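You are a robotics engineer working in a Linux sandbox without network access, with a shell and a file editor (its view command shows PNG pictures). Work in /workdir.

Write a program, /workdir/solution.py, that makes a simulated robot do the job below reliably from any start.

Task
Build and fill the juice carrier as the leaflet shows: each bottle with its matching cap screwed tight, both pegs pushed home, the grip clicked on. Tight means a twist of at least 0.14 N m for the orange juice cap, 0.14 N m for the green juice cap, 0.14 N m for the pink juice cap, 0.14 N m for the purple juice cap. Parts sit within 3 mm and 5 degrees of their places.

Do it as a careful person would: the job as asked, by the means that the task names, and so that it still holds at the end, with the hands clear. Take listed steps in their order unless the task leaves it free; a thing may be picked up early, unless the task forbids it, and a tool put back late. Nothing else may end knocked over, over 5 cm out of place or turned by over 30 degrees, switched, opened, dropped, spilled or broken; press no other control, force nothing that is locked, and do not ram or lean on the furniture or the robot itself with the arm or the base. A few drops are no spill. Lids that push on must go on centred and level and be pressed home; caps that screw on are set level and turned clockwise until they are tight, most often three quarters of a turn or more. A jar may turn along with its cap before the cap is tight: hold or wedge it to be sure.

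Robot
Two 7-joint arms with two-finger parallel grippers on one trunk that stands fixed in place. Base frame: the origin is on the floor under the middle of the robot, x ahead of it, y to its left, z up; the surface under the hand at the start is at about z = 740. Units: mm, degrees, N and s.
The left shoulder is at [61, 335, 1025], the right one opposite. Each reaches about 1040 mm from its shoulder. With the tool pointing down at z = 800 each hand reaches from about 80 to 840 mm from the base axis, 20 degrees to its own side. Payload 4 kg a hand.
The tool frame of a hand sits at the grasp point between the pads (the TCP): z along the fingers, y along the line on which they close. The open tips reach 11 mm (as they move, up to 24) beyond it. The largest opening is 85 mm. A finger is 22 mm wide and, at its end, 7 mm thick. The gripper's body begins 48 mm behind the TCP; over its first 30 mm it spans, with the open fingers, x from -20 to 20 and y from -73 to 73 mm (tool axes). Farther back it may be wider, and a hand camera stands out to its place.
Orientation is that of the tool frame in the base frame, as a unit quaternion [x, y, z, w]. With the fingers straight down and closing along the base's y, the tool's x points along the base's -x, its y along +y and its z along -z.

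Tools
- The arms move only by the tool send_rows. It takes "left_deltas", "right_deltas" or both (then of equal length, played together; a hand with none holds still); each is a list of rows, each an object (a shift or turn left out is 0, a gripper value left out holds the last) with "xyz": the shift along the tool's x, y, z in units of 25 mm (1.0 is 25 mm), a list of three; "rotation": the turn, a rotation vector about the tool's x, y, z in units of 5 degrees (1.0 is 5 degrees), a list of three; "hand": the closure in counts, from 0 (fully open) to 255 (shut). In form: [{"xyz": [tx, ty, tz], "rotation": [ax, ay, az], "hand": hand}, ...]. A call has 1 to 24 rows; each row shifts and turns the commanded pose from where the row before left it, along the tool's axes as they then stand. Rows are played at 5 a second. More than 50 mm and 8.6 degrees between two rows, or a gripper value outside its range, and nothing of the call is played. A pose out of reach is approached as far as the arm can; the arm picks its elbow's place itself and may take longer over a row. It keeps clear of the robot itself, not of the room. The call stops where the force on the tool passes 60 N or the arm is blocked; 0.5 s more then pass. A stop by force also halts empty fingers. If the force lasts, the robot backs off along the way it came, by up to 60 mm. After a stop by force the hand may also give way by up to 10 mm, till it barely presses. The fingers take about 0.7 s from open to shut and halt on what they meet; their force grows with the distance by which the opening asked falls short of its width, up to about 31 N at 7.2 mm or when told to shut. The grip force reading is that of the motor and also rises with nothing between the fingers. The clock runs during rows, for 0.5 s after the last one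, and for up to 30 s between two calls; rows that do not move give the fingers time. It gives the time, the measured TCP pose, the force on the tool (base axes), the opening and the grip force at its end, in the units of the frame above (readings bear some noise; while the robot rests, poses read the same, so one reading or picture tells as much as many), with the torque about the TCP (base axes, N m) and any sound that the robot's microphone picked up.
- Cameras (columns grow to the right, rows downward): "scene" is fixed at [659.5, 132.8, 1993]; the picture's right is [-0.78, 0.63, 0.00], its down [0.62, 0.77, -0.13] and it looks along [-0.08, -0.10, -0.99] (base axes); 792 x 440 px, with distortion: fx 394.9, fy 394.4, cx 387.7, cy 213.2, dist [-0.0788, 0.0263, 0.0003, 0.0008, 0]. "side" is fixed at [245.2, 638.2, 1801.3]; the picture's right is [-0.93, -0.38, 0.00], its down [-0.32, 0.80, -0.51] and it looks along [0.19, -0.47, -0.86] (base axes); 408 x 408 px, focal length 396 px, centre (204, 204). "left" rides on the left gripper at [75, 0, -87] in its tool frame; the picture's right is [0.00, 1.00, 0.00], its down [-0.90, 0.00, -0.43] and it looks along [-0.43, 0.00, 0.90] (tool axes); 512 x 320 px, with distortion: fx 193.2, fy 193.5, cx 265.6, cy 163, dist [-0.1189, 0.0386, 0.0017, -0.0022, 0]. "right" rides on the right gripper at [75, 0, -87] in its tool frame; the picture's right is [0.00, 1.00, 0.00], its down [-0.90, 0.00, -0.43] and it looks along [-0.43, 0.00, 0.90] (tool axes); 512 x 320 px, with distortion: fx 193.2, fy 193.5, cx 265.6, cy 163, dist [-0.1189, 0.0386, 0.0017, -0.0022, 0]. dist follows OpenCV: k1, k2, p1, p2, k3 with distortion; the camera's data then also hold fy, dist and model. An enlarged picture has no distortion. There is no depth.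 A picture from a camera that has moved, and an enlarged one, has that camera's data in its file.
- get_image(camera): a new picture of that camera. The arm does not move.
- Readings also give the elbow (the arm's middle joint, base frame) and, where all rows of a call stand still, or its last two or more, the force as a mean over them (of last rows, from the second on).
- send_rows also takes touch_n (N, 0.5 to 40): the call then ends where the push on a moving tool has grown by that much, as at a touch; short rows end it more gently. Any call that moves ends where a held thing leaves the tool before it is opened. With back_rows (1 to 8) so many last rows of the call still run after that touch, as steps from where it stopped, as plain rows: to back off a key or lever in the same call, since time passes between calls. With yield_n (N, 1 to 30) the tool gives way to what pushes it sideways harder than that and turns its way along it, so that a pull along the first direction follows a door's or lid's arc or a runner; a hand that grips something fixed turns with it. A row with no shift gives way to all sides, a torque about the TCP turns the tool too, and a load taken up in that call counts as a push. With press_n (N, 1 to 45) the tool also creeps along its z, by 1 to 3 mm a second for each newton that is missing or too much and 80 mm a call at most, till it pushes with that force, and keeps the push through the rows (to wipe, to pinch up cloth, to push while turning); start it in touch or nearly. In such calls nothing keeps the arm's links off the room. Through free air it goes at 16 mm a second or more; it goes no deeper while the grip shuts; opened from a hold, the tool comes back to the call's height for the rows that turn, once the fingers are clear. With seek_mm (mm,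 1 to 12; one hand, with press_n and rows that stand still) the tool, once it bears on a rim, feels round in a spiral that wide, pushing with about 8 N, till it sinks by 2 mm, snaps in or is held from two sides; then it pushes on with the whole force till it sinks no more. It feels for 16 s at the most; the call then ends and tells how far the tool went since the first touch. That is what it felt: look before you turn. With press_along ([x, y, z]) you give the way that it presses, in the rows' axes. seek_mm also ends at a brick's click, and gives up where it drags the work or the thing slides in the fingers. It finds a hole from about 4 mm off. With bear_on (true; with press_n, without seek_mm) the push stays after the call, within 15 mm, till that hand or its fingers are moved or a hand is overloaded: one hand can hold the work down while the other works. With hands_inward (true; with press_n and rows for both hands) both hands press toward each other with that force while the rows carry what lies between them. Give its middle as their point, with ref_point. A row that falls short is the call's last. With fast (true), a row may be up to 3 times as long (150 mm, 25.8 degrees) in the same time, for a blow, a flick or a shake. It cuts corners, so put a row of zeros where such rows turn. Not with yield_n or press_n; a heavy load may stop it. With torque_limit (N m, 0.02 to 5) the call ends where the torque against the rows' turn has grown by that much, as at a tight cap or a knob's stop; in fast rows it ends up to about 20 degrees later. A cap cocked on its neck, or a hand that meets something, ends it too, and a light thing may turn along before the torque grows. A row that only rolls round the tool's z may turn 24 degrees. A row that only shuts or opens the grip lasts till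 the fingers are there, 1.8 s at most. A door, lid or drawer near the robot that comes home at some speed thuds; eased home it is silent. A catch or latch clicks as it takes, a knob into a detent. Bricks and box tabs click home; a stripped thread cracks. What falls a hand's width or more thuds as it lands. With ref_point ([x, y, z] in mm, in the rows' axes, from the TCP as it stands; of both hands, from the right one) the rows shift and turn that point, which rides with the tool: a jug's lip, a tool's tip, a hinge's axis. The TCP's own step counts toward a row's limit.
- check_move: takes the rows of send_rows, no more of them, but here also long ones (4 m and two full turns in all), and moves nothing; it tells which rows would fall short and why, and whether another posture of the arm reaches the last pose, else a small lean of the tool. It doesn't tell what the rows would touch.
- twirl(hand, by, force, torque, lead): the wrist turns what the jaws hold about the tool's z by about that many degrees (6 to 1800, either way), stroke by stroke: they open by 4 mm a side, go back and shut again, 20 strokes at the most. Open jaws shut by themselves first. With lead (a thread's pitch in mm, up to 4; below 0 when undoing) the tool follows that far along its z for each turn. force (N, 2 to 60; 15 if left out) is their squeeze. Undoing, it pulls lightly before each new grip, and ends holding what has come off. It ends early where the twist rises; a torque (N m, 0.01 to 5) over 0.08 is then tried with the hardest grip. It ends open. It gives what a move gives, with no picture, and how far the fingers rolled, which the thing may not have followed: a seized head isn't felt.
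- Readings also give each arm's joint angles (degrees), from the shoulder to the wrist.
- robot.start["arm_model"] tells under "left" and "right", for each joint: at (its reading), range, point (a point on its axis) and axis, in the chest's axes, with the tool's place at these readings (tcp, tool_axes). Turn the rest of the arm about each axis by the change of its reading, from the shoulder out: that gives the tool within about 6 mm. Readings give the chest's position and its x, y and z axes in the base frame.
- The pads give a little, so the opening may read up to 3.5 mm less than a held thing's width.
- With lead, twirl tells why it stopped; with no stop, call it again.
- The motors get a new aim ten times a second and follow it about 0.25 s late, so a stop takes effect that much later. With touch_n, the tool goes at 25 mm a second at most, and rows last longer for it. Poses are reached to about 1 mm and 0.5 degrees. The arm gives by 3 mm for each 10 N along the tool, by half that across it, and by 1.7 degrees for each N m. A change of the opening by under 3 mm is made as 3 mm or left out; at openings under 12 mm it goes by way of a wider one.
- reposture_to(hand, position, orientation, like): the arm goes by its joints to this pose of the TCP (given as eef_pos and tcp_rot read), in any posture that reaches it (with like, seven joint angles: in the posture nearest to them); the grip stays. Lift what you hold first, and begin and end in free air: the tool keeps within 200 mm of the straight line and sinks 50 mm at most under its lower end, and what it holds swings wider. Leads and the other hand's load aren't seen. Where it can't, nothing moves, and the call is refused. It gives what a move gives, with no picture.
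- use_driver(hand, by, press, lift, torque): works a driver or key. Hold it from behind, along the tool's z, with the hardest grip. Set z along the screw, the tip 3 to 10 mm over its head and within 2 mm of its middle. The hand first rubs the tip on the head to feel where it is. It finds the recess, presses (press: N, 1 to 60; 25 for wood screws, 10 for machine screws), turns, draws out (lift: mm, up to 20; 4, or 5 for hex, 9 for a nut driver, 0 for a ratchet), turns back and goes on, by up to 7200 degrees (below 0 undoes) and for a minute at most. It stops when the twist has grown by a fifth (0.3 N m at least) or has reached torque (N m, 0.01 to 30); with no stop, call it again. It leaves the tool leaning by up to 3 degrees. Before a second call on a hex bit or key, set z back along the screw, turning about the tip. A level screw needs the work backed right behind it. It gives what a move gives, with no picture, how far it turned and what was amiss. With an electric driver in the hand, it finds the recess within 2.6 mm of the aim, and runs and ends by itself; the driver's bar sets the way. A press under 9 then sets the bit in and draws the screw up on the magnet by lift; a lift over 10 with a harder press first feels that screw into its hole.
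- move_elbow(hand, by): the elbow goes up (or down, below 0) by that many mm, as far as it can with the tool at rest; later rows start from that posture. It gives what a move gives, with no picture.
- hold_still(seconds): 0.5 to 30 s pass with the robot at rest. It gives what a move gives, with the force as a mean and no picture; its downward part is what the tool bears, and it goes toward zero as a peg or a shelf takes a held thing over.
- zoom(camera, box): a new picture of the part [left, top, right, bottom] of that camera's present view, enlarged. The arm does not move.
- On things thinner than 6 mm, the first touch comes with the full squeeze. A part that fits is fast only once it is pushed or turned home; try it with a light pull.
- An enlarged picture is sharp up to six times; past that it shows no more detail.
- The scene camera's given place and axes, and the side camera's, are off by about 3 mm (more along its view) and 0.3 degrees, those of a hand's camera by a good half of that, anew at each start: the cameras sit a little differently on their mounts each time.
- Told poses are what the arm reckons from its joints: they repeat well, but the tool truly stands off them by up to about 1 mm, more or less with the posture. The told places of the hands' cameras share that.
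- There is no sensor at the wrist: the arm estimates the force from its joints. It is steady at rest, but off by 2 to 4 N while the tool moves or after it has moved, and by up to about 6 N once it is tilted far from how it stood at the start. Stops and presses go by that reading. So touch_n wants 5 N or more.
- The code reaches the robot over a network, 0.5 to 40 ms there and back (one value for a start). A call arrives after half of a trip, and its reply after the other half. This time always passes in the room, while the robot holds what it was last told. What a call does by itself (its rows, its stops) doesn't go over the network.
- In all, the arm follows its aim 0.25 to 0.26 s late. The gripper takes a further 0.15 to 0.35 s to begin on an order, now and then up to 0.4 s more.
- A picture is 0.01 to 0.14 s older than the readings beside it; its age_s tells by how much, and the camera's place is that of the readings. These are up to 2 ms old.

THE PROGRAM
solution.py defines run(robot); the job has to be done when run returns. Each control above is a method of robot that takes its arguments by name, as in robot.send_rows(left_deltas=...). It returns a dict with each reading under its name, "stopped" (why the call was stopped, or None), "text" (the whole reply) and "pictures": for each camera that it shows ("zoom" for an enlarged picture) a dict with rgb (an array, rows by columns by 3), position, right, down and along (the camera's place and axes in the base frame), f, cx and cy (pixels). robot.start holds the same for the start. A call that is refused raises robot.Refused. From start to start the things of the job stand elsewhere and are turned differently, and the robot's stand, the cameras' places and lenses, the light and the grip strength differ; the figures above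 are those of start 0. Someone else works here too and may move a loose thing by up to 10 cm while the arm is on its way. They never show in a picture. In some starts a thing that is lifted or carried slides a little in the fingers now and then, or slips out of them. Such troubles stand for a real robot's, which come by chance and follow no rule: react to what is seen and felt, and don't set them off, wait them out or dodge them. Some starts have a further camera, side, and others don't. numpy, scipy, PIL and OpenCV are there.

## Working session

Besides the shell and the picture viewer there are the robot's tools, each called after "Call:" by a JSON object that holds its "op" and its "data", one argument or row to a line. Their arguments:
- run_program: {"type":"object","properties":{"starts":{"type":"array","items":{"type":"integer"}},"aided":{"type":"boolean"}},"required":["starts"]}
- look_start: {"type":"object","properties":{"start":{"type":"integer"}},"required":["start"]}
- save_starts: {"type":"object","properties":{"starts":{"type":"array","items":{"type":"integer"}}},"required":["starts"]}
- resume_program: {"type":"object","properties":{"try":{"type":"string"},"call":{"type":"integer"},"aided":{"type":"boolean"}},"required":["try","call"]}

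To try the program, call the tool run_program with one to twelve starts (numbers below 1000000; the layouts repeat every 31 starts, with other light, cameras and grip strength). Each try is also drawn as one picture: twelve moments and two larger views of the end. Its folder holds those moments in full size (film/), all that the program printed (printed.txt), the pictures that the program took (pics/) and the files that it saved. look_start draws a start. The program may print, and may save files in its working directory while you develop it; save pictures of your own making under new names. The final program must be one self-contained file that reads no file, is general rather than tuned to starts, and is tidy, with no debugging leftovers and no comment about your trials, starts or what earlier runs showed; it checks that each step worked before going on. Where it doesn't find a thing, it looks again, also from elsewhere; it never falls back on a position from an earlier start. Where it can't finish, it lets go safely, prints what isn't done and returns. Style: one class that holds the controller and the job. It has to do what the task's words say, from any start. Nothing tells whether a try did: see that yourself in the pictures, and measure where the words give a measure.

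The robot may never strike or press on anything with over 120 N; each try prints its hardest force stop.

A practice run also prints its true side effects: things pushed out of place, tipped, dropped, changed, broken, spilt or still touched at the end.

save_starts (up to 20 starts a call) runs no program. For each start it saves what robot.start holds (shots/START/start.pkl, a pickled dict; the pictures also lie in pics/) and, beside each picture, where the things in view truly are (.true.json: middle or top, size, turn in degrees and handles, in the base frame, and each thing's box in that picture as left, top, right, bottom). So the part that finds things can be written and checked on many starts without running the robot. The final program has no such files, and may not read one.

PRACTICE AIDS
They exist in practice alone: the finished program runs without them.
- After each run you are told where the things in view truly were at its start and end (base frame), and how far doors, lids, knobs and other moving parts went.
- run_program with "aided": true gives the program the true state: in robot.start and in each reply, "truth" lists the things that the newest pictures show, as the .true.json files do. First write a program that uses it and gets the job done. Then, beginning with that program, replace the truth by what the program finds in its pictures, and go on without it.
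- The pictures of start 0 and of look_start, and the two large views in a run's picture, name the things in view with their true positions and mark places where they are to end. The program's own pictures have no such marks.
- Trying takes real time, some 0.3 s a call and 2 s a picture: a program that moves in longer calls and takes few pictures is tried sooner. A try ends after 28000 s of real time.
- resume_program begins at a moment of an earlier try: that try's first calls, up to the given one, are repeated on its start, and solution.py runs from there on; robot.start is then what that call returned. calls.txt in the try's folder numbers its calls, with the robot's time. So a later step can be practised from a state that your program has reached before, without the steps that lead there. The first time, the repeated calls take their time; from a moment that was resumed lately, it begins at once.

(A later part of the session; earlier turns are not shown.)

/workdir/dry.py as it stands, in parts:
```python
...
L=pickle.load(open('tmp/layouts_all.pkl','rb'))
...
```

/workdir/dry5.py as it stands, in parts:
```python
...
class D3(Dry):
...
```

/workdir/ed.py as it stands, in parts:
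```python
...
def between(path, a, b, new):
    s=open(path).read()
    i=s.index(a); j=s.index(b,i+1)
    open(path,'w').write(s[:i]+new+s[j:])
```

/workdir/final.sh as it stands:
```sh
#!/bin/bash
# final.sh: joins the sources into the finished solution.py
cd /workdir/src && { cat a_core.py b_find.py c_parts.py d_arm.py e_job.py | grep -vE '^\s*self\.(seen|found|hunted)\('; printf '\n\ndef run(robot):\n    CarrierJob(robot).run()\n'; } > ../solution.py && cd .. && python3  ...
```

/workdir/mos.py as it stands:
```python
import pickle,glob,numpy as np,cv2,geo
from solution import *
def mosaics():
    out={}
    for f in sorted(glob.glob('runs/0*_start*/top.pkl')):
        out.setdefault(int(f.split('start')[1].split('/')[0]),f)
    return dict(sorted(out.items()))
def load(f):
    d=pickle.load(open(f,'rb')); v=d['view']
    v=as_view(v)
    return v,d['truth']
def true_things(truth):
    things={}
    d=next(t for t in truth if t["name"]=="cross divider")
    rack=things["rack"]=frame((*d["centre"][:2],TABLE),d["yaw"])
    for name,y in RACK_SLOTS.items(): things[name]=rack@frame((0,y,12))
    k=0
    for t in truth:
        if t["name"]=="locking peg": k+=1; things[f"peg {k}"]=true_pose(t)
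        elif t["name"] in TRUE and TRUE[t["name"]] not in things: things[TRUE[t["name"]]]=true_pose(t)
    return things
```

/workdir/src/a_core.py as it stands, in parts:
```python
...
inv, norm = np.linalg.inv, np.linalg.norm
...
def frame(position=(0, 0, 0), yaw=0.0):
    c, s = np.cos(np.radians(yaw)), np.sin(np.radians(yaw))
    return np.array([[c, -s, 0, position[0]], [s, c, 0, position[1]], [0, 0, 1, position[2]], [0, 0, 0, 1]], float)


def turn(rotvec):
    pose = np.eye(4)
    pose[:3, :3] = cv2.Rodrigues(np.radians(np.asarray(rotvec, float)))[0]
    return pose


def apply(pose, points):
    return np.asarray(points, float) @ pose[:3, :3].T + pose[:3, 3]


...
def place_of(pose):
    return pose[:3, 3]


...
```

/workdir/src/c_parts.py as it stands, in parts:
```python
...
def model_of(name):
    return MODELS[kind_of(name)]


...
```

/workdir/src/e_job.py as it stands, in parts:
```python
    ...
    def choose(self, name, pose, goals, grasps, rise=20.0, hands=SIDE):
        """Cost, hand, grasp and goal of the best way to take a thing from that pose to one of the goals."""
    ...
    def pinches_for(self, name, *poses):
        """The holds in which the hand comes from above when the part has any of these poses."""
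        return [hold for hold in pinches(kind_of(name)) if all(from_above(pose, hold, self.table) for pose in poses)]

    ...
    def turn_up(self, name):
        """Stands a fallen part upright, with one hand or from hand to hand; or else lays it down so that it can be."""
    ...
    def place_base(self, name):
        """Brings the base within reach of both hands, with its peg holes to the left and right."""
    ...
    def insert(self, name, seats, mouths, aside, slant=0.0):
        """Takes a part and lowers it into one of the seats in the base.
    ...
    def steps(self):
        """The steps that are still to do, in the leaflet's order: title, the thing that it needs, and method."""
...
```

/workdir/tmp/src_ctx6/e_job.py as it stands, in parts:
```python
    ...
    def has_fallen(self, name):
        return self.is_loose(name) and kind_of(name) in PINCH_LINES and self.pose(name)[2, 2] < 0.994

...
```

```bash
cd /workdir && sed -n 1740,2130p solution.py
```

```text
        sides = [(25, self.resting(name, turn(rotvec))) for rotvec in SIDE_TURNS.get(kind_of(name), [])]
        options = []
        for rests, later in ((upright, []), (sides, upright), ([(50, self.resting(name, pose))], upright + sides),
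                             ([(100, self.resting(name, pose))], [])):
            for extra, rest in rests:
                if all(option[0] > extra for option in options):
                    cost, *way = self.way_to_rest(name, rest, later)
                    options.append((cost + extra, *way))
        if name in RACK_SLOTS:
            holds = [hold for hold in self.pinches_for(name, pose)
                     if hold["width"] > 6 and partners(name, hold["pose"], hold["width"])]
            cost, hand, hold, _ = self.choose(name, pose, [pose], holds)
            options.append((cost / 2 + 15, hand, hold, None, pose))
        cost, hand, hold, goal, self.things[name] = min(options, key=rank)
        if cost == np.inf:
            self.make_room(name)
        elif goal is not None:
            self.relocate(name, hand, hold, goal)
        else:
            self.take(hand, name, hold)
            self.hand_over(hand)
            self.put_aside(OTHER[hand])

    def meeting(self, giver):
        """The pose in the air at which the other hand can best take over the held board, and its hold."""
        (name, held), taker = self.held[giver], OTHER[giver]
        points, options = self.obstacles(name)[::2], []
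        for hold in partners(name, inv(held), round(self.gap(giver))):
            level = swing(-inv(held)[:3, 2] - hold["pose"][:3, 2], Z) @ frame(-model_of(name)["middle"])
            for x, y, height, yaw in itertools.product((380, 480), (-120, 0, 120), (90, 170, 260), range(0, 360, 20)):
                pose = frame((x, y, self.table + height), yaw) @ level
                tools = {giver: pose @ inv(held), taker: pose @ hold["pose"]}
                cost = sum(strain(hand, tool @ frame(-back * Z)) for hand, tool in tools.items() for back in (0, 85))
                options.append((cost + hold["cost"] + height / 50, tools, pose, hold))
        for cost, tools, pose, hold in sorted(options, key=rank):
            if cost < np.inf and arms_apart(tools) > 200 and all(
                    self.clearance(tools[hand], 60, points, self.held[hand]) > 25 for hand in SIDE):
                return pose, hold
        raise Setback(f"there is no room to hand over the {name}")

    def hand_over(self, giver):
        name, taker = self.held[giver][0], OTHER[giver]
        pose, hold = self.meeting(giver)
        self.carry(giver, pose)
        self.prepare(taker, pose @ hold["pose"])
        self.travel(taker, pose @ hold["pose"] @ frame(-85 * Z), 85)
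        self.check_load(giver, [self.picture(hand, self.corners(name), 15) for hand in SIDE])
        self.grip(taker, name, hold)
        self.held[giver] = None
        self.set_gap(giver, self.gap(giver) + 16)
        self.slide(giver, self.aim[giver] @ frame(-70 * Z), 20)
        self.park(giver)

    # -------------------------------------------------------------- the steps of the leaflet

    def working_place(self):
        """A place for the base that both hands reach well, and the loose things that are in the way there."""
        room = np.array([[(-92, -88, 0), (92, 88, 40)], [(-100, -135, 60), (100, 135, 300)]], float)
        bodies = {name: apply(pose, model_of(name)["skin"][::3]) for name, pose in self.things.items()
                  if name != "base"}
        options = []
        for x, y in itertools.product(range(400, 541, 20), range(-100, 61, 20)):
            spot = frame((x, y, self.table), 105)
            free = {name: box_distance(apply(inv(spot), points), room) for name, points in bodies.items()}
            blocking = [name for name in free if free[name] < 3]
            cost = norm((x - 450, 1.5 * y)) + 4 * max(0, 20 - min(v for v in free.values() if v >= 3))
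            cost += sum(1e4 if name in ("leaflet", "rack", *self.racked) else 110 for name in blocking)
            options.append((cost, spot, blocking))
        return min(options, key=rank)[1:]

    def place_base(self, name):
        """Brings the base within reach of both hands, with its peg holes to the left and right."""
        if self.scene_error is None:
            before = self.pose(name)
            hand = "left" if before[1, 3] > 0 else "right"
            self.inspect(hand, name, upright_tool(hand, place_of(before) + 190 * Z), 8, 3)
            self.scene_error = frame((place_of(self.pose(name)) - place_of(before)) * (1, 1, 0))
            self.things.update({other: self.scene_error @ pose for other, pose in self.things.items() if other != name})
        spot, blocking = self.working_place()
        for other in blocking:
            self.relocate(other, *self.way_from(other, spot)[1:])
            self.survey(name)
        error = inv(spot) @ self.pose(name)
        if norm(place_of(error)) > 8 or abs(wrap(yaw_of(error), 180)) > 6:
            hand, *move = self.choose(name, self.pose(name), [spot, spot @ frame(yaw=180)], GRASPS[name])[1:]
            self.relocate(name, hand, *move)
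        for hand in sorted(SIDE, key=lambda hand: abs(self.aim[hand][1, 3])):
            self.calibrate(hand)

    def insert(self, name, seats, mouths, aside, slant=0.0):
        """Takes a part and lowers it into one of the seats in the base.

        It is lined up that far aside of the seat. With a slant it goes in foot outward, along the outer walls.
        """
        hand, hold, goal = self.plan(name, self.seats(name, *seats), mouths[0] + 8)
        seat = inv(self.pose("base")) @ goal
        outward = np.sign(place_of(seat) + 1)
        chute = moved(seat, frame(place_of(seat)), slant * np.r_[0.75 * outward, np.cross(outward, Z)])
        above = chute @ frame((mouths[0] + 8) * Z)
        if is_level(goal @ hold["pose"]):
            self.inspect(hand, "base", upright_tool(hand, place_of(self.pose("base")) + 200 * Z))
        self.take(hand, name, hold)
        for _ in range(3):
            self.line_up(hand, ["base"], frame(aside * outward) @ above, seat)
            self.carry(hand, self.pose("base") @ above)
            if self.feed(hand, self.pose("base") @ chute, mouths):
                break
            self.slide(hand, self.pose("base") @ above @ inv(self.held[hand][1]), 15)
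        else:
            raise Setback(f"the {name} does not go in")
        if slant:
            self.slide(hand, self.aim[hand] @ self.held[hand][1] @ inv(chute) @ seat @ inv(self.held[hand][1]), 3)
        self.let_go(hand, hold["width"] + 8, 70)
        self.confirm(hand, name, seat)

    def free_seats(self, name, seats):
        taken = [place_of(inv(self.pose("base")) @ self.pose(other)) for other in self.built
                 if kind_of(other) == kind_of(name)]
        return [seat for seat in seats if all(norm(place_of(seat) - place) > 25 for place in taken)]

    def fit_slat(self, name):
        height = 12 if "plain" in name else 42
        seats = self.free_seats(name, [frame((0, y, height)) for y in (62.25, -62.25)])
        self.insert(name, seats, (78 - height,), 25 * Y)

    def fit_divider(self, name):
        seat = frame(12 * Z, 90)
        if name in self.racked and abs((inv(self.pose("rack")) @ self.pose(name))[0, 3]) < 20:
            self.free_divider(seat)
        self.insert(name, [seat], (60, 8), 95 * X)

    def free_divider(self, seat):
        """Slides the divider along its slot till one end stands out far enough from the handle board to be gripped."""
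        start, points, options = self.pose("divider"), self.obstacles("divider"), []
        for side in (-1, 1):
            end = start @ frame(42 * side * X)
            later = min(100, self.choose("divider", end, self.seats("divider", seat), GRASPS["divider"], 68)[0])
            for hand, pitch, roll in itertools.product(SIDE, (-20, -30, -40), (0, 8, -8)):
                pusher = frame((-72 * side, 0, 52)) @ turn(roll * X) @ grasp((0, 0, 0), 0, 0, 90, pitch)["pose"]
                cost = sum(strain(hand, tool) + max(0, 10 - self.clearance(tool, 0, points))
                           for tool in (start @ pusher, end @ pusher))
                options.append((cost + later + abs(roll) / 4, hand, side, pusher))
        _, hand, side, pusher = min(options, key=rank)
        self.inspect(hand, "divider", start @ pusher @ frame(-85 * Z))
        start = self.pose("divider")
        ready = start @ frame(-7 * side * X) @ pusher
        self.slide(hand, ready @ frame(-45 * Z), gap=0)
        if not self.slide(hand, ready, 10, touch_n=8):
            raise Setback("the fingers met something beside the divider")
        self.slide(hand, start @ frame(42 * side * X) @ pusher, 6, touch_n=8)
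        self.things["divider"] = start @ frame((inv(start) @ self.tool(hand) @ inv(pusher))[0, 3] * X)
        self.slide(hand, self.aim[hand] @ frame(-45 * Z))

    def fit_bottle(self, name):
        self.insert(name, [frame((*CELLS[name.split()[0]], 12))], (66, 8), 0 * X, slant=3)

    def fit_cap(self, name):
        bottle = name.replace("cap", "bottle")
        seats = [self.pose(bottle) @ frame(CAP_HEIGHT * Z, yaw) for yaw in range(0, 360, 30)]
        hand, hold, goal = self.plan(name, seats, 20)
        seat = inv(self.pose(bottle)) @ goal
        self.take(hand, name, hold)
        for _ in range(3):
            self.line_up(hand, ["base", bottle], seat @ frame(27 * Z - 40 * hold["pose"][:3, 0]), seat)
            goal = self.pose(bottle) @ seat
            self.carry(hand, goal @ frame(22 * Z))
            if self.feed(hand, goal @ frame(4.5 * Z), (7.5,)) and self.screw_on(hand, goal):
                break
            self.slide(hand, frame(20 * Z) @ self.aim[hand], 3)
        else:
            raise Setback(f"the {name} does not screw on")
        self.let_go(hand, 50)
        self.things[name] = self.pose(bottle) @ seat
        self.built.append(name)
        self.inspect(hand, "base", self.aim[hand] @ frame(-50 * Z), 5, 6)

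    def twirl(self, hand, **options):
        reply = self.call("twirl", hand=hand, force=20, **options)
        self.reset_aim(hand)
        self.set_gap(hand, 0)
        self.check_hold(hand)
        return reply

    def screw_on(self, hand, goal):
        """Turns the held cap till it is tight. If it does not run down to the goal, it is taken off again."""
        name = self.held[hand][0]
        self.lower(hand, goal @ frame(-3 * Z), 2)
        reply = self.twirl(hand, by=900, torque=TIGHT, lead=3.3)
        if not reply["stopped"] or reply["fingers rolled"] < 150 or self.pose(name)[2, 3] > goal[2, 3] + 5:
            self.twirl(hand, by=-600, lead=-3.3)
            return False
        # Last turns with the hardest grip, till the twist is felt to last or the whole carrier has turned along.
        for _ in range(4):
            rows = [{}] * 2 + [{"rotation": [0, 0, 0.3]}] * 4 + [{}] * 2
            twist = self.call("send_rows", **{f"{hand}_deltas": rows}, press_n=8)[f"{hand}_moment"][2]
            if twist - reply[f"{hand}_moment"][2] > TIGHT:
                break
        self.reset_aim(hand)
        self.slide(hand, self.aim[hand] @ frame(-1.5 * Z, -8), 1)      # the bottle stands square in its cell again
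        return True

    def fit_handle(self, name):
        self.insert(name, [frame(12 * Z)], (66, 30, 8), 60 * Z)

    def wall(self, hand):
        """The base's pose, turned so that its x axis points out of the peg hole on that hand's side."""
        base = self.pose("base")
        return base @ frame(yaw=0 if base[1, 0] * SIDE[hand] > 0 else 180)

    def peg_in(self, hand):
        """The peg that is in the hole on that hand's side."""
        back = inv(self.wall(hand))
        return next((peg for peg in PEGS if peg in self.built and (back @ self.pose(peg))[0, 3] > 0), None)

    def stand_by(self, hand, x, gap, distance):
        """Brings the finger tips level with the peg hole, that far from touching at x. Returns the touching pose."""
        touching = self.wall(hand) @ grasp((x, 0, 59.5), gap, gap, 180, -25, inset=0)["pose"] @ frame(11 * X)
        clear, near = [frame(d * self.wall(hand)[:3, 0]) @ touching for d in (distance + 12, distance)]
        self.prepare(hand, clear)
        self.travel(hand, clear @ frame(-60 * Z), gap)
        if not self.slide(hand, clear, 12, touch_n=8):
            raise Setback("the fingers met something beside the carrier")
        self.slide(hand, near, 6)
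        return touching

    def squeeze(self, hand, home):
        """Pushes a peg till the tool is at home, while the other hand backs the carrier. Returns what is left."""
        other, inward = OTHER[hand], -self.wall(hand)[:3, 0]
        backing = self.stand_by(other, WALL, 44, 3)
        start = dict(self.aim)
        for advance in np.arange(3, 50, 2.5):
            free = self.slide_both({hand: frame(advance * inward) @ start[hand],
                                    other: frame(-advance * inward) @ start[other]}, 4)
            short = place_of(home - self.tool(hand) + self.tool(other) - backing) @ inward
            push = (self.force(other) - self.force(hand)) @ inward / 2
            if not free or short < -6 or push > (40 if 2 < short < 16 else 26):
                break
        self.slide_both({arm: self.tool(arm) for arm in SIDE}, 4)
        self.note("base", frame(place_of(self.tool(other) - backing) @ inward * inward) @ self.pose("base"))
        self.slide(other, frame(12 * inward) @ self.aim[other], 6)
        self.slide(other, self.aim[other] @ frame(-60 * Z), 20)
        return short

    def fit_peg(self, name):
        """Pushes a peg into a free hole, with the hand on that side."""
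        leftmost = max((peg for peg in PEGS if peg in self.things), key=lambda peg: self.pose(peg)[1, 3])
        hand = min(SIDE, key=lambda hand: (self.peg_in(hand) is not None, (hand == "left") != (name == leftmost)))
        seat = inv(self.pose("base")) @ self.wall(hand) @ frame(PEG_SEAT)
        _, hold, _ = self.plan(name, [self.pose("base") @ seat @ frame(10 * X)], 20, [hand])
        self.take(hand, name, hold)
        self.carry(hand, self.pose("base") @ seat @ frame((100, 0, 15)))
        for _ in range(3):
            self.line_up(hand, ["base"], seat @ frame(32 * X), seat)
            self.slide(hand, self.pose("base") @ seat @ frame(24 * X) @ inv(self.held[hand][1]), 3)
            self.lower(hand, self.pose("base") @ seat @ frame(12 * X), 1.5, 15)
            self.observe("base", [self.picture(hand, self.corners(name, "base"), 3)], 4, 3)
            if self.squeeze(hand, self.pose("base") @ seat @ inv(self.held[hand][1])) < 15:
                break
            self.slide(hand, frame(15 * self.pose(name)[:3, 0]) @ self.aim[hand], 3)
        else:
            raise Setback(f"the {name} does not go in")
        self.let_go(hand, 30)
        self.built.append(name)

    def peg_standing_out(self, hand):
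        """How far the peg on that hand's side is from home, as seen from straight above."""
        seat = self.wall(hand) @ frame(PEG_SEAT)
        self.reach(hand, upright_tool(hand, place_of(seat) + 180 * Z) @ frame(-75 * X))
        return self.misfit(hand, self.peg_in(hand), inv(self.pose("base")) @ seat)[0, 3]

    def press_pegs(self, _):
        """Looks at both pegs, and pushes with the shut fingers on one that is not home."""
        for hand in SIDE:
            distance = self.peg_standing_out(hand)
            if distance > 1.3:
                self.squeeze(hand, self.stand_by(hand, PEG_SEAT[0] + 8.75, 0, distance + 3))
                self.slide(hand, frame(12 * self.wall(hand)[:3, 0]) @ self.aim[hand], 6)
                self.slide(hand, self.aim[hand] @ frame(-60 * Z), 20)
                if self.peg_standing_out(hand) > 2.2:
                    raise Setback("a peg is not home")

    def fit_grip(self, name):
        self.sounds.clear()
        hand, hold, goal = self.plan(name, self.seats(name, frame(183 * Z)), 30)
        seat = inv(self.pose("handle")) @ goal
        self.take(hand, name, hold)
        self.line_up(hand, ["handle"], seat @ frame((0, 25, 24)), seat)
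        goal = self.pose("handle") @ seat
        self.carry(hand, goal @ frame(24 * Z))
        self.ease_in(hand, goal @ frame(17 * Z), 6, 0.8)
        if self.lower(hand, goal @ frame(-2 * Z), 2, 7) > 8:
            raise Setback("the grip does not go over the handle")
        self.let_go(hand, 28, 30)
        self.things[name] = goal
        self.built.append(name)

    def click_grip(self, name):
        """Presses the grip down with the shut fingers till it snaps in."""
        tips = [grasp((0, 0, 20), 0, 0, yaw, inset=0)["pose"] for yaw in (0, 180)]
        _, hand, tip = min(((strain(hand, self.pose(name) @ tip), hand, tip) for hand in SIDE for tip in tips),
                           key=rank)
        self.inspect(hand, name, self.pose(name) @ tip @ frame(-70 * Z), 2, 2)
        pusher = self.pose(name) @ tip
        self.slide(hand, pusher @ frame(-30 * Z), gap=0)
        self.slide(hand, pusher @ frame(-5 * Z), 10)
        for depth in range(0, 42, 3):
            self.aim[hand], rows = pusher @ frame(depth * Z), rows_along(self.aim[hand], [pusher @ frame(depth * Z)])
            if self.call("send_rows", **{f"{hand}_deltas": rows})["stopped"]:
                self.reset_aim(hand)
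            if self.reading["stopped"] or self.force(hand)[2] > (20 if self.sounds else 50):
                break
        self.slide(hand, pusher @ frame(-70 * Z), 15)
        if not self.sounds:
            raise Setback("the grip did not click")

    # -------------------------------------------------------------- the job

    def recover(self):
        """After a setback: draws the hands back, and puts down what is held."""
        for hand, load in sorted(self.held.items(), key=lambda item: item[1] is not None):
            self.reset_aim(hand)
            way = -50 * self.aim[hand][:3, 2]
            if load:
                way = 35 * self.pose(load[0])[:3, 0] if load[0] in PEGS else 80 * Z
            if self.aim[hand][2, 3] < self.table + 250:
                self.slide(hand, within_reach(hand, frame(way) @ self.aim[hand]), 10, touch_n=15)
        for hand in SIDE:
            if self.held[hand]:
                name = self.held[hand][0]
                self.park(OTHER[hand])
                if kind_of(name) in PINCH_LINES and not self.astray:
                    self.survey("base")
                self.put_aside(hand)
                if kind_of(name) in PINCH_LINES:
                    self.doubt(name)

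    def clear_hands(self):
        """Lowers whatever is still held onto what is under it, lets go, and takes both hands away."""
        for hand in SIDE:
            if self.held[hand]:
                self.reset_aim(hand)
                drop = self.corners(self.held[hand][0])[:, 2].min() - self.table
                self.slide(hand, frame(-drop * Z) @ self.aim[hand], 10, touch_n=6)
                self.let_go(hand, self.gap(hand) + 12)
        self.park_both()

    def steps(self):
        """The steps that are still to do, in the leaflet's order: title, the thing that it needs, and method."""
        parts = [(f"{colour} slat {k}", self.fit_slat) for colour in ("plain", "green") for k in (1, 2)]
        parts += [("divider", self.fit_divider), *[(f"{colour} bottle", self.fit_bottle) for colour in CELLS]]
        parts += [*[(f"{colour} cap", self.fit_cap) for colour in CELLS], ("handle", self.fit_handle)]
        parts += [(peg, self.fit_peg) for peg in PEGS]
        steps = [("placing the base", "base", self.place_base), *[(name, name, step) for name, step in parts],
                 ("pressing the pegs", "base", self.press_pegs),
                 ("grip", "grip", self.fit_grip), ("clicking the grip", "grip", self.click_grip)]
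        return [step for step in steps if step[0] not in self.built + self.finished]

    def attempt(self, title, action):
        try:
            action()
        except (Setback, self.robot.Refused, ValueError, LookupError, cv2.error) as trouble:
            print(f"{title}: {trouble}")
            return False
        return True

    def do_step(self, title, name, step):
        self.survey(name)
        for other in KIT:
            for _ in range(3):
                if self.has_fallen(other):
                    self.turn_up(other)
        step(name)
        if title != name:
            self.finished.append(title)

    def run(self):
        setbacks = []
        while self.steps():
            title, name, step = self.steps()[0]
            if not self.attempt(title, lambda: self.do_step(title, name, step)):
                setbacks.append(title)
                recovered = any(self.attempt("drawing back", self.recover) for _ in range(3))
                if not recovered or setbacks.count(title) > 7:
                    break
        any(self.attempt("clearing the hands", self.clear_hands) for _ in range(3))
        left = [title for title, _, _ in self.steps()]
        print(f"Not done: {', '.join(left)}." if left else "The carrier is built and filled.")


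def run(robot):
    CarrierJob(robot).run()
```

```bash
cd /workdir && cat dg.sh; ls runs 2>/dev/null | tail -8; ls; 
```

```text
#!/bin/bash
# dg.sh run 'from regex' 'to regex': compact part of a log
awk -v a="$2" -v b="$3" '$0 ~ b && on && $0 !~ a {exit} $0 ~ a {on=1} on {print}' runs/$1/log.txt | grep -vE 'calibrate1|press \[|^  File|^    [ ~a-z]|^Traceback|^$' | sed -E 's/(top\([0-9]+\)):.*/\1/; s/; the commanded pose.*//; s/ col -1.00//; s/ real [0-9]+ cpu [0-9]+//; s/ cpu [0-9]+//; s/  +/ /g; s/([0-9]\.[0-9]{3})e\+02/\1e2/g' | cut -c1-${4:-170}
039_start12
039_start13
039_start14
039_start16
040_start17
040_start18
040_start4
040_start47
build.sh
caps.sh
dg.sh
dry.py
dry2.py
dry3.py
dry4.py
dry5.py
dv.py
ed.py
explib.py
final.sh
geo.py
hunts.py
lg.sh
lint.py
mos.py
pics
runs
sheet.py
shots
solution.py
src
start0
t1.py
t10.py
t11.py
t12.py
t13.py
t14.py
t15.py
t16.py
t17.py
t18.py
t2.py
t3.py
t4.py
t5.py
t6.py
t7.py
t8.py
t9.py
tmp
vis.py
```

```bash
cd /workdir && grep -nE 'turn_up|way_to_rest|relocate|make_room|drag|slipped|hunt' runs/040_start4/log.txt | cut -c1-220 | head -50; cat runs/040_start4/printed.txt | tail -12
```

```text
107:!! pink bottle RuntimeError('the pink bottle slipped out of the fingers')
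267:!! peg 1 RuntimeError('the peg 1 slipped out of the fingers')
pink bottle: the pink bottle slipped out of the fingers
pink bottle: there was no room to grip the pink bottle
peg 1: the peg 1 slipped out of the fingers
peg 2: the fingers missed the peg 2
The carrier is built and filled.
```

```bash
cd /workdir && sed -n 100,160p runs/040_start4/log.txt | cut -c1-200 | grep -vE '^  File|^    '
```

```text
  f065 misfit2 purple bottle: sup 0.81/279 col 0.43 at [397.2 -23.3 753.6] 110.9 d [ 0.4 -0.2  1.2] [-0.  -0.1  4.5]
== pink bottle call 232 clock 441.7 real 384 cpu 40
  f066 top(11): lel 0.52 bab 0.84 rar 0.58 puc 1.18 pic 1.18 orc 0.86 grc 1.17 pib 0.87 orb 0.67 grb 0.56 pe1 0.86 pe2 0.92 grg 0.64 ?lel 0.52
   take pink bottle left [780.  76. 865.  -2. -15. 173.] [ 21.  63.   0.  36.   4.  66. -15.]
  f067 inspect1 pink bottle: sup 0.74/81 col 0.58 at [783.4  75.5 740.1] -7.2 d [-0.1  0.2  0.1] [ 0.   0.  -0.1]
   [249] shut left 28.1 [0.7 0.5 0.2]
   [251] stopped in row 13 (left hand): the held thing left the tool; the commanded pose is now the [] [[53.9, 31.6, 41.3, 86.6, -30.5, 62.8, 45.1]]
!! pink bottle RuntimeError('the pink bottle slipped out of the fingers')
== drawing back call 251 clock 475.2 real 410 cpu 43
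== pink bottle call 252 clock 477.9 real 411 cpu 43
  f069 HUNT pink bottle at [529.  88. 760.] views 3: sup 0.74/599 col 0.73 mid [504.2 111.9 764.5] up [ 0.01  1.   -0.  ] cpu 56
  f068 top(7): lel 0.51 bab 0.84 rar 0.57 puc 1.18 pic 1.18 orc 0.86 grc 1.17 orb 0.66 grb 0.56 pe1 0.85 pe2 0.86 grg 0.61 ?lel 0.51
   take pink bottle right [ 517.   99.  768.   31.   32. -224.] [ 25.  73.   0.  47. -42.  82. -54.]
  f070 inspect1 pink bottle: sup 0.86/160 col 0.83 at [545.4  71.3 763.9] -44.6 d [-0.1  0.   0.9] [-0.3 -0.  -0. ]
   [274] shut right 46.4 [-0.6 -0.4  4.2]
  f071 check_load1 pink bottle: sup 0.76/59 col -1.00 at [654.5  78.1 788.5] -90.2 d [-2.3  0.3  2.1] [ 0.2 -0.3  0.1]
   [279] lower short 1.8 [ 1.5 -2.7  1.4]
   take pink bottle right [655. 123. 775.  30.  -0. -90.] [ 27.  67.   0.  50. -34.  53.  81.]
  f072 inspect1 pink bottle: sup 0.78/152 col 0.80 at [656.3  71.7 763.7] -89.8 d [-0.2  1.1 -3.3] [0.2 0.  0. ]
   [287] shut right 46.4 [-1.1 -3.1  2.6]
  f073 check_load1 pink bottle: sup 0.57/126 col -1.00 at [655.8  75.5 789. ] -119.9 d [0.1 0.2 0.3] [ 0.1 -0.1  0. ]
   [292] lower short 1.1 [-1.1 -1.4  1.2]
   take pink bottle left [682. 123. 777.  -0.   0.  60.] [ 19.  62.   0.  53.  -0.  65. 101.]
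  f074 inspect1 pink bottle: sup 0.77/159 col 0.76 at [655.7  75.  763.8] -119.6 d [-0.2  0.1  0.4] [0.4 0.  0. ]
   [302] shut left 46.4 [0.3 0.8 0.3]
  f075 check_load1 pink bottle: sup 0.55/157 col -1.00 at [654.7  75.2 789.3] 0.2 d [-0.  -0.2 -0.1] [ 0.  -0.1 -0.2]
   [308] lower short 1.3 [ 0.9  0.7 -0.1]
   [312] stopped in row 13 (left hand): TOUCH; the commanded pose now lies on the row's line, as fa [] 
!! pink bottle RuntimeError('there was no room to grip the pink bottle')
== drawing back call 314 clock 626.8 real 535 cpu 70
== pink bottle call 315 clock 629.5 real 536 cpu 70
  f077 HUNT pink bottle at [607. 116. 760.] views 3: sup 0.78/587 col 0.69 mid [571.  116.4 763.9] up [1.   0.01 0.  ] cpu 84
  f076 top(7): lel 0.51 bab 0.85 rar 0.26 AT [614, 244, 740] -85 d7 puc 1.18 pic 1.18 orc 0.86 grc 1.17 orb 0.67 grb 0.57 pe1 0.86 pe2 0.94 grg 0.59 ?lel 0.51 ?rar 0.58 AT [638, 246, 740] -85 d23
   take pink bottle right [ 571.  116.  770.   -1.  -30. -181.] [ 52.  57.   0.  78.  44.  35. -88.]
  f078 inspect1 pink bottle: sup 0.95/155 col 0.80 at [630.1 114.9 763.7] -1.1 d [-0.3 -0.3 -0.4] [0.1 0.  0. ]
   [337] shut right 46.4 [-0.2 -0.4 -0.7]
  f079 check_load1 pink bottle: sup 0.62/126 col -1.00 at [606.5 377.1 766.4] -150.2 d [-1.9  0.5  0.5] [ 0.1 -1.4  0.2]
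   [343] lower short 3.8 [-1.3 -2.2  2.7]
   take pink bottle left [605. 375. 866.   0.  -0. 210.] [ -4.  41.   0.  80.   0.  58. -26.]
  f080 inspect1 pink bottle: sup 0.88/183 col 0.58 at [602.5 375.  740.1] -150.0 d [ 2.1 -1.3  0.1] [ 0. -0. -0.]
   [353] shut left 28.1 [ 1.6 -0.1 -0.1]
  f081 line_up1 base: sup 0.75/277 col 0.85 at [419.7  16.4 740.2] 106.3 d [ 0.3  0.2 -0.2] [-0. -0. -0.]
  f082 side_view1 base: sup 0.98/392 col -1.00 at [419.2  16.5 739.1] 106.3 d [ 0.2  0.5 -1.2] [ 0.  -0.1 -0.1]
  f083 check_load2 pink bottle: sup 0.83/328 col -1.00 at [382.7  37.1 828.9] 106.4 d [ 0.7  0.3 -1.2] [-0.  -0.3  0.1]
   [364] lower short -0.2 [ 1.7 -1.1 -2.4]
   [367] lower short 1.8 [-0.1  0.   1.2]
  f084 misfit1 base: sup 0.73/339 col 0.89 at [420.   16.5 740.1] 106.3 d [ 0.  -0.3 -0.1] [-0. -0. -0.]
  f085 side_view1 base: sup 0.95/392 col -1.00 at [419.2  16.5 739.1] 106.2 d [ 0.2  0.7 -1. ] [ 0.  -0.1 -0.1]
  f086 misfit2 pink bottle: sup 0.75/263 col 0.55 at [380.2  37.2 753. ] 106.0 d [-0.7 -0.8  0.9] [-0.   0.2 -0.3]
== orange bottle call 372 clock 763.7 real 647 cpu 88
  f087 top(9): lel 0.51 bab 0.72 rar 0.60 puc 1.18 pic 1.18 orc 0.86 grc 1.17 orb 0.68 grb 0.58 pe1 0.84 pe2 0.92 grg 0.61 ?lel 0.51
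   take orange bottle right [ 593. -104.  866.    0.    0. -206.] [ 23.  46.   0.  72.  -0.  63. -50.]
  f088 inspect1 orange bottle: sup 0.77/174 col 0.52 at [ 592.1 -102.8  740.1] 2.1 d [-0.7  1.7  0.1] [ 0.  -0.  -1.7]
   [387] shut right 28.9 [-1.2 -1.4  1.3]
  f089 line_up1 base: sup 0.86/272 col 0.69 at [419.9  16.2 740.1] 106.2 d [-0.3  0.2  0. ] [-0.   0.  -0.1]
  f090 side_view1 base: sup 0.58/433 col -1.00 at [418.6  15.9 739.2] 106.2 d [ 0.   1.3 -0.9] [ 0. -0. -0.]
  f091 check_load2 orange bottle: sup 0.71/309 col -1.00 at [458.7  -4.1 826.9] 106.4 d [-0.1  0.1 -1.1] [ 0.1  0.3 -0.2]
   [398] lower short -2.4 [ 0.7 -0.1 -2.4]
   [401] stopped in row 2 (right hand): TOUCH; the commanded pose now lies on the row's line, as fa [] 
   [401] lower short 1.6 [-0.6 -0.9 -2.6]
  f092 misfit1 base: sup 0.85/295 col 0.63 at [419.8  16.1 740.5] 106.2 d [-0.1  0.1  0.4] [-0.  0.  0.]
```

```bash
cd /workdir && head -c 2500 dry.py; echo ------; head -c 3000 dry3.py; echo -----; head -c 2500 dry5.py; echo ----; cat ed.py; ls shots
```

```text
import sys,time
from mos import *
L=pickle.load(open('tmp/layouts_all.pkl','rb'))
class Dry(CarrierJob):
    def __init__(s,lay):
        s.table=TABLE; s.things=dict(lay); s.racked=list(RACK_SLOTS); s.built=[]; s.held={h:None for h in SIDE}; s.log=[]; s.finished=[]; s.scene_error=1
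        for b,y in RACK_SLOTS.items(): s.things[b]=lay['rack']@frame((0,y,12))
        s.mount_error={'left':1}; s.aim={h:np.eye(4) for h in SIDE}
    def survey(s,w): pass
    def calibrate(s,h): pass
    def choose(s,*a,**k):
        r=super().choose(*a,**k); s.last=r; return r
    def relocate(s,name,hand,hold,goal):
        if hand is None: raise Setback('no way to move '+name)
        s.log.append(f"<{name} {hand[0]} {s.last[0]:.0f} {place_of(s.things[name])[:2].round().astype(int).tolist()}>{place_of(goal)[:2].astype(int).tolist()}>"); s.things[name]=goal
    def do(s,name,goals,rise,hands=SIDE):
        hand,hold,goal=s.plan(name,goals,rise,hands)
        s.log.append(f"{name[:2]}{name.split()[-1][0]}:{hand[0]}{s.last[0]:.0f}"+('L' if is_level(goal@hold['pose']) else ''))
        s.things[name]=goal; s.built.append(name); s.racked=[n for n in s.racked if n!=name]
    def insert(s,name,seats,mouths,aside,slant=0): s.do(name,s.seats(name,*seats),mouths[0]+8)
    def inspect(s,hand,name,tool,*a): s.log.append(f"push:{hand[0]}{strain(hand,tool@frame(85*Z)):.0f}"); s.tl=tool
    def slide(s,hand,goal,*a,**k): 
        if k.get('touch_n'): s.tl=goal
        return True
    def tool(s,hand): return s.tl
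    def fit_cap(s,name):
        b=name.replace('cap','bottle'); s.do(name,[s.pose(b)@frame(CAP_HEIGHT*Z,y) for y in range(0,360,30)],20)
        p=s.pose('base'); s.note('base',p@frame(yaw=-5.5))
    def fit_peg(s,name):
        leftmost = max((peg for peg in PEGS if peg in s.things), key=lambda peg: s.pose(peg)[1, 3])
        hand = min(SIDE, key=lambda hand: (s.peg_in(hand) is not None, (hand == "left") != (name == leftmost)))
        s.do(name,[s.wall(hand)@frame(PEG_SEAT+10*X)],20,[hand])
        o=OTHER[hand]; b=s.wall(o) @ grasp((WALL, 0, 59.5), 44, 44, 180, -25, inset=0)["pose"] @ frame(11 * X)
        look=upright_tool(hand, place_of(s.wall(hand)@frame(PEG_SEAT)) + 180 * Z) @ frame(-75 * X)
        s.log.append(f"(b{strain(o,b):.0f},{strain(o,frame(15*s.wall(o)[:3,0])@b@frame(-60*Z)):.0f},c{s.clearance(b,44,s.obstacles('base',*s.built)):.0f} l{strain(hand,look):.0f})")
    def press_pegs(s,_): pass
    def click_grip(s,_): pass
    def fit_grip(s,name): s.do(name,s.seat------
from dry import *
class D3(Dry):
    def gap(s,h): return s.gaps[h]
    def tool(s,h): return s.aim[h]
    def take(s,hand,name,hold):
        s.held[hand]=(name,inv(hold['pose'])); s.gaps={hand:hold['width']}; s.aim[hand]=s.things.pop(name)@hold['pose']
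        s.log.append(f"take {hand} c{s.last[0]:.1f} {tool_numbers(hand,s.aim[hand]).round()} low {lowest_point(s.aim[hand],hold['width'])-740:.1f}")
    def hand_over(s,giver):
        pose,hold=s.meeting(giver); name,h=s.held[giver]; o=OTHER[giver]
        s.log.append(f"meet {tool_numbers(giver,pose@inv(h)).round()} {strain(giver,pose@inv(h)):.1f} {tool_numbers(o,pose@hold['pose']).round()} {strain(o,pose@hold['pose']):.1f}")
        s.held={giver:None,o:(name,inv(hold['pose']))}; s.aim[o]=pose@hold['pose']; s.gaps={o:6}
    def set_down(s,hand,goal):
        s.things[s.held[hand][0]]=goal; s.log.append(f"down {place_of(goal).round()} {strain(hand,goal@inv(s.held[hand][1])):.1f}"); s.held[hand]=None
    def relocate(s,name,hand,hold,goal):
        s.log.append(f"rel {hand} c{hold['cost']:.1f} {tool_numbers(hand,s.things[name]@hold['pose']).round()} {strain(hand,s.things[name]@hold['pose']):.1f} > {tool_numbers(hand,goal@hold['pose']).round()} {strain(hand,goal@hold['pose']):.1f}"); s.things[name]=goal
rng=np.random.default_rng(int(sys.argv[1]))
for name,rv in [('green slat 1',90*X),('plain slat 1',-90*X),('divider',90*X),('divider',180*X),('pink bottle',90*X),('pink cap',180*X),('pink cap',90*X),('peg 1',90*Y),('grip',90*X),('grip',180*X),('grip',90*Y)]:
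    j=D3(L[int(sys.argv[1])]); j.place_base('base'); j.log=[]; j.origin=None
    j.racked=[n for n in j.racked if n!=name]; m=model_of(name)
    pts=cKDTree(j.obstacles(name)[:,:2])
    while True:
        p=rng.uniform((330,-400),(720,400))
        if pts.query(p)[0]>norm(m['bounds'][1]-m['middle'])+5: break
    P=frame((*p,0),rng.uniform(0,360))@turn(rv)@frame(-m['middle'],0); P=frame((740-apply(P,m['corners'])[:,2].min())*Z)@P
    j.things[name]=max(same_poses(name,P),key=lambda q:q[2,2]); t=time.time()
    try:
        for _ in range(3):
            if j.has_fallen(name): j.turn_up(name)
    except Setback as e: j.log.append('!! '+str(e))
    print(name,rv,p.round(),f"{time.time()-t:.0f}s",*j.log,sep='\n    ' if 0 else ' | ',flush=True)
-----
"""random fallen parts: does the planner stand them up?"""
import os
os.environ['OMP_NUM_THREADS']='1'; os.environ['OPENBLAS_NUM_THREADS']='1'
from dry import *
class D3(Dry):
    def gap(s,h): return s.gaps[h]
    def tool(s,h): return s.aim[h]
    def take(s,hand,name,hold):
        s.held[hand]=(name,inv(hold['pose'])); s.gaps={hand:hold['width']}; s.aim[hand]=s.things.pop(name)@hold['pose']
        s.log.append(f"take {hand[0]}{s.last[0]:.0f}")
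    def hand_over(s,giver):
        pose,hold=s.meeting(giver); name,h=s.held[giver]; o=OTHER[giver]
        s.held={giver:None,o:(name,inv(hold['pose']))}; s.aim[o]=pose@hold['pose']; s.gaps={o:6}
    def set_down(s,hand,goal):
        s.things[s.held[hand][0]]=goal; s.log.append("down"); s.held[hand]=None
    def relocate(s,name,hand,hold,goal):
        s.log.append(f"{name[-3:]} {hand[0]}{hold['cost']:.0f}+{strain(hand,s.things[name]@hold['pose']):.0f}+{strain(hand,goal@hold['pose']):.0f}>{place_of(goal)[:2].round().astype(int).tolist()}z{goal[2,2]:.0f}"); s.things[name]=goal
    def drag(s,name,hand,tool,shift):
        s.log.append(f"drag {hand[0]} {tool_numbers(hand,tool)[3:].round().astype(int).tolist()} {shift[:2].round().astype(int).tolist()}"); s.things[name]=frame(shift)@s.things[name]
CASES=[('green slat 1',90*X),('divider',90*X),('pink bottle',90*X),('pink bottle',90*X),('pink bottle',90*X),('pink cap',180*X),('pink cap',180*X),('pink cap',90*X),('peg 1',90*Y),('grip',90*X),('grip',180*X)]
def one(a):
    k,c=a; name,rv=CASES[c]; rng=np.random.default_rng([k,c])
    j=D3(L[k]); j.place_base('base'); j.log=[]; j.origin=None
    home=place_of(j.things[name])[:2]
    order=[n for _,n,_ in j.steps()][1:]
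    for n in order[:order.index(name)]:
        if n!='base': j.things.pop(n,None); j.racked=[m for m in j.racked if m!=n]
    j.racked=[n for n in j.racked if n!=name]; m=model_of(name)
    pts=cKDTree(j.obstacles(name)[:,:2])
    while True:
        p=home+rng.normal(0,50,2)
        P=frame((*p,0),rng.uniform(0,360))@turn(rv)@frame(-m['middle'],0); P=frame((740-apply(P,m['corners'])[:,2].min())*Z)@P
        if pts.query(apply(P,m['skin'])[:,:2])[0].min()>4: break
    j.things[name]=max(same_poses(name,P),key=lambda q:q[2,2]); t=time.time()
    for _ in range(6):
        try:
            if j.has_fallen(name): j.turn_up(name)
        except Setback as e: j.log.append('!!')
    return f"{'FAIL' if j.has_fallen(name) else 'ok'} {k} {name} {rv.astype(int).tolist()} {p.round().astype(int).tolist()} {time.t----
def sub(path, old, new, count=1):
    s=open(path).read()
    assert old in s, (path, old[:60])
    open(path,'w').write(s.replace(old,new,count))
def between(path, a, b, new):
    s=open(path).read()
    i=s.index(a); j=s.index(b,i+1)
    open(path,'w').write(s[:i]+new+s[j:])
0
1
10
11
12
13
14
15
16
17
18
2
3
31
32
33
34
35
36
37
38
39
4
40
41
42
43
5
6
7
8
9
```

```bash
cd /workdir && tail -c 700 dry5.py; echo; head -12 mos.py
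```

```text
['corners'])[:,2].min())*Z)@P
        if pts.query(apply(P,m['skin'])[:,:2])[0].min()>4: break
    j.things[name]=max(same_poses(name,P),key=lambda q:q[2,2]); t=time.time()
    for _ in range(6):
        try:
            if j.has_fallen(name): j.turn_up(name)
        except Setback as e: j.log.append('!!')
    return f"{'FAIL' if j.has_fallen(name) else 'ok'} {k} {name} {rv.astype(int).tolist()} {p.round().astype(int).tolist()} {time.time()-t:.0f}s "+' | '.join(j.log)
if __name__=='__main__':
    from multiprocessing import Pool
    with Pool(2) as p:
        for s in p.imap(one,[(int(k),c) for k in sys.argv[2:] for c in range(len(CASES)) if sys.argv[1] in CASES[c][0]]): print(s,flush=True)

import pickle,glob,numpy as np,cv2,geo
from solution import *
def mosaics():
    out={}
    for f in sorted(glob.glob('runs/0*_start*/top.pkl')):
        out.setdefault(int(f.split('start')[1].split('/')[0]),f)
    return dict(sorted(out.items()))
def load(f):
    d=pickle.load(open(f,'rb')); v=d['view']
    v=as_view(v)
    return v,d['truth']
def true_things(truth):
```

```bash
cd /workdir && cp -r src tmp/src_ctx9 && time python3 dry5.py bottle 0 1 2 3 4 5 6 7 8 9 > tmp/old5.txt 2>&1; cut -c1-200 tmp/old5.txt
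```

```text
ok 0 pink bottle [90, 0, 0] [739, -485] 0s tle r0+0+0>[580, -450]z1
ok 0 pink bottle [90, 0, 0] [755, -441] 1s tle r0+0+0>[580, -425]z0 | tle r0+1+0>[580, -425]z1
ok 0 pink bottle [90, 0, 0] [773, -509] 1s tle r0+0+0>[580, -450]z0 | tle r0+0+0>[655, -450]z1
ok 1 pink bottle [90, 0, 0] [590, -95] 0s tle l0+0+0>[480, -300]z1
ok 1 pink bottle [90, 0, 0] [540, -133] 0s tle l1+0+0>[555, -175]z1
ok 1 pink bottle [90, 0, 0] [535, -209] 0s tle r0+1+0>[480, -300]z1
ok 2 pink bottle [90, 0, 0] [656, 19] 1s tle l0+0+0>[555, -200]z0 | tle l0+2+0>[480, -225]z1
ok 2 pink bottle [90, 0, 0] [695, -25] 0s tle l0+0+0>[530, -275]z1
ok 2 pink bottle [90, 0, 0] [643, -10] 1s tle r0+0+0>[555, -200]z0 | tle r0+1+0>[555, -200]z1
ok 3 pink bottle [90, 0, 0] [630, -314] 0s tle r0+2+0>[580, -300]z1
ok 3 pink bottle [90, 0, 0] [534, -209] 0s tle r0+1+0>[580, -225]z1
ok 3 pink bottle [90, 0, 0] [603, -168] 0s tle r0+1+0>[580, -225]z1
ok 4 pink bottle [90, 0, 0] [650, 143] 1s tle l0+0+0>[655, 100]z0 | tle l0+0+1>[630, 400]z1
ok 4 pink bottle [90, 0, 0] [762, 76] 1s tle l0+0+0>[655, 75]z0 | tle r0+0+0>[655, 75]z1
ok 4 pink bottle [90, 0, 0] [770, 101] 1s tle l0+0+0>[655, 75]z0 | tle r0+0+0>[655, 75]z1
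ok 5 pink bottle [90, 0, 0] [522, -231] 0s tle l0+1+0>[605, -375]z1
ok 5 pink bottle [90, 0, 0] [338, -198] 0s tle l0+3+0>[605, -375]z1
ok 5 pink bottle [90, 0, 0] [408, -224] 0s tle r0+0+1>[605, -375]z1
ok 6 pink bottle [90, 0, 0] [505, -262] 0s tle r0+0+1>[580, -400]z1
ok 6 pink bottle [90, 0, 0] [376, -119] 3s drag l [0, 0, 180] [10, -59] | !! | tle r0+0+1>[580, -325]z1
ok 6 pink bottle [90, 0, 0] [393, -200] 0s tle l0+0+0>[480, -250]z1
ok 7 pink bottle [90, 0, 0] [760, -105] 2s tle r0+0+0>[580, -225]z1 | !! | tle l0+0+0>[580, -375]z1
ok 7 pink bottle [90, 0, 0] [746, -46] 0s tle l0+2+0>[580, -225]z1
ok 7 pink bottle [90, 0, 0] [729, -4] 1s tle l0+0+0>[580, -225]z0 | tle r0+0+1>[655, -250]z1
ok 8 pink bottle [90, 0, 0] [675, -451] 0s tle r0+1+1>[605, -450]z1
ok 8 pink bottle [90, 0, 0] [775, -514] 0s tle r0+0+0>[605, -450]z1
ok 8 pink bottle [90, 0, 0] [643, -446] 0s tle r0+0+1>[605, -450]z1
ok 9 pink bottle [90, 0, 0] [730, -44] 1s tle r0+0+0>[580, -350]z0 | tle r0+4+0>[580, -350]z1
ok 9 pink bottle [90, 0, 0] [759, -118] 0s tle l0+0+0>[530, -250]z1
ok 9 pink bottle [90, 0, 0] [598, -80] 0s tle r0+0+1>[580, -175]z1
real	0m16.847s
user	0m30.230s
sys	0m0.285s
```

```bash
cd /workdir && python3 dry5.py '' 0 1 2 3 4 5 6 7 8 9 10 11 12 > tmp/old5.txt 2>&1
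cat > tmp/e1.py <<'EOF'
import sys; sys.path.insert(0,'/workdir')
from ed import *
between('src/e_job.py','        holds = [(extra + hold["cost"], inv(rest)','        options = [(*self.choose(name, pose, goals, self.pinches_for','''        holds = [(extra + hold["cost"], inv(rest) @ pose @ hold["pose"], hold) for extra, other in later
                 for pose in same_poses(name, rest) for hold in self.pinches_for(name, other, pose)]
        holds = [{**hold, "cost": cost, "pose": tool, "pick": tool} for cost, tool, hold in sorted(holds, key=rank)]
        costs = [self.choose(name, goal, [goal], holds[:40])[0] for goal in goals]
        goals = [goal for goal, cost in zip(goals, costs) if cost <= min(costs) + 6]
''')
EOF
python3 tmp/e1.py && ./final.sh && python3 dry5.py '' 0 1 2 3 4 5 6 7 8 9 10 11 12 > tmp/new5.txt 2>&1
for f in old5 new5; do echo $f fails $(grep -c FAIL tmp/$f.txt) moves $(grep -o '|' tmp/$f.txt | wc -l) setbacks $(grep -o '!!' tmp/$f.txt | wc -l) secs $(grep -oE ' [0-9]+s ' tmp/$f.txt | tr -d 's' | sort -n | tail -3 | xargs); done; grep FAIL tmp/old5.txt | cut -c1-220; echo; grep FAIL tmp/new5.txt | cut -c1-220
```

```text
ok 2130
old5 fails 1 moves 132 setbacks 28 secs 5 6 6
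new5 fails 1 moves 132 setbacks 28 secs 12 12 15
FAIL 12 divider [90, 0, 0] [845, 213] 6s g 1 l1+0+0>[655, 450]z1 | !! | !! | !! | !! | !! | !!

FAIL 12 divider [90, 0, 0] [845, 213] 9s g 1 l1+0+0>[655, 450]z1 | !! | !! | !! | !! | !! | !!
```

```bash
cd /workdir && diff <(sed -E 's/ [0-9]+s / /' tmp/old5.txt) <(sed -E 's/ [0-9]+s / /' tmp/new5.txt) | grep -c '^>' ; cat > tmp/r1.py <<'EOF'
import sys; sys.path.insert(0,'/workdir')
from dry5 import *
j=D3(L[4]); j.place_base('base'); print(place_of(j.things['base'])); j.log=[]; j.origin=None
name='pink bottle'
order=[n for _,n,_ in j.steps()][1:]
for n in order[:order.index(name)]:
    if n!='base': j.things.pop(n,None); j.racked=[m for m in j.racked if m!=n]
m=model_of(name)
for yaw in (45,135,225,315):
    P=frame((504,112,0),yaw)@turn(90*X)@frame(-m['middle'],0); P=frame((740-apply(P,m['corners'])[:,2].min())*Z)@P
    j.things[name]=P; j.log=[]
    for _ in range(6):
        try:
            if j.has_fallen(name): j.turn_up(name)
        except Setback as e: j.log.append('!!')
    print(yaw,place_of(P).round(),j.log)
EOF
python3 tmp/r1.py; cp src/e_job.py tmp/e_new.py; cp tmp/src_ctx9/e_job.py src/; ./final.sh; python3 tmp/r1.py
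```

```text
5
[420.  20. 740.]
45 [462. 154. 764.] ['tle l1+0+0>[630, 400]z0', 'tle l0+0+0>[705, 350]z1']
135 [462.  70. 764.] ['tle l0+1+0>[630, 400]z1']
225 [546.  70. 764.] ['tle l1+0+0>[655, 75]z0', 'tle l0+1+0>[630, 400]z1']
315 [546. 154. 764.] ['tle l0+0+0>[580, 150]z0', 'tle r1+0+0>[555, 375]z1']
ok 2131
[420.  20. 740.]
45 [462. 154. 764.] ['tle l1+0+0>[630, 400]z0', 'tle l0+0+0>[705, 350]z1']
135 [462.  70. 764.] ['tle l0+1+0>[630, 400]z1']
225 [546.  70. 764.] ['tle l1+0+0>[655, 75]z0', 'tle l0+1+0>[630, 400]z1']
315 [546. 154. 764.] ['tle l0+0+0>[580, 150]z0', 'tle r1+0+0>[555, 375]z1']
```

```bash
cd /workdir && cat >> tmp/r1.py <<'EOF'
for yaw in range(0,360,30):
    P=frame((655,75,0),yaw)@turn(90*X); P=frame((740-apply(P,m['corners'])[:,2].min())*Z)@P
    j.things[name]=P; j.log=[]
    for _ in range(6):
        try:
            if j.has_fallen(name): j.turn_up(name)
        except Setback as e: j.log.append('!!')
    print(yaw,place_of(P).round(),j.log)
EOF
python3 tmp/r1.py | tail -12 | cut -c1-200
```

```text
0 [655.  75. 764.] ['tle r0+0+0>[655, 75]z1']
30 [655.  75. 764.] ['tle l0+0+0>[655, 75]z0', 'tle r0+0+0>[655, 75]z1']
60 [655.  75. 764.] ['tle l0+0+0>[655, 75]z0', 'tle r0+0+0>[655, 75]z1']
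90 [655.  75. 764.] ['tle l0+0+0>[655, 75]z0', 'tle r0+0+0>[655, 75]z1']
120 [655.  75. 764.] ['tle l0+0+0>[655, 75]z0', 'tle r0+0+0>[655, 75]z1']
150 [655.  75. 764.] ['tle l0+0+0>[655, 75]z0', 'tle r0+0+0>[655, 75]z1']
180 [655.  75. 764.] ['tle r0+0+0>[655, 75]z0', 'tle l0+0+0>[655, 75]z0', 'tle r0+0+0>[655, 75]z1']
210 [655.  75. 764.] ['tle l0+0+0>[655, 75]z0', 'tle r0+0+0>[655, 75]z1']
240 [655.  75. 764.] ['tle r0+0+0>[655, 75]z1']
270 [655.  75. 764.] ['tle r0+0+0>[655, 75]z1']
300 [655.  75. 764.] ['tle l0+1+0>[630, 400]z1']
330 [655.  75. 764.] ['tle r0+0+0>[655, 75]z1']
```

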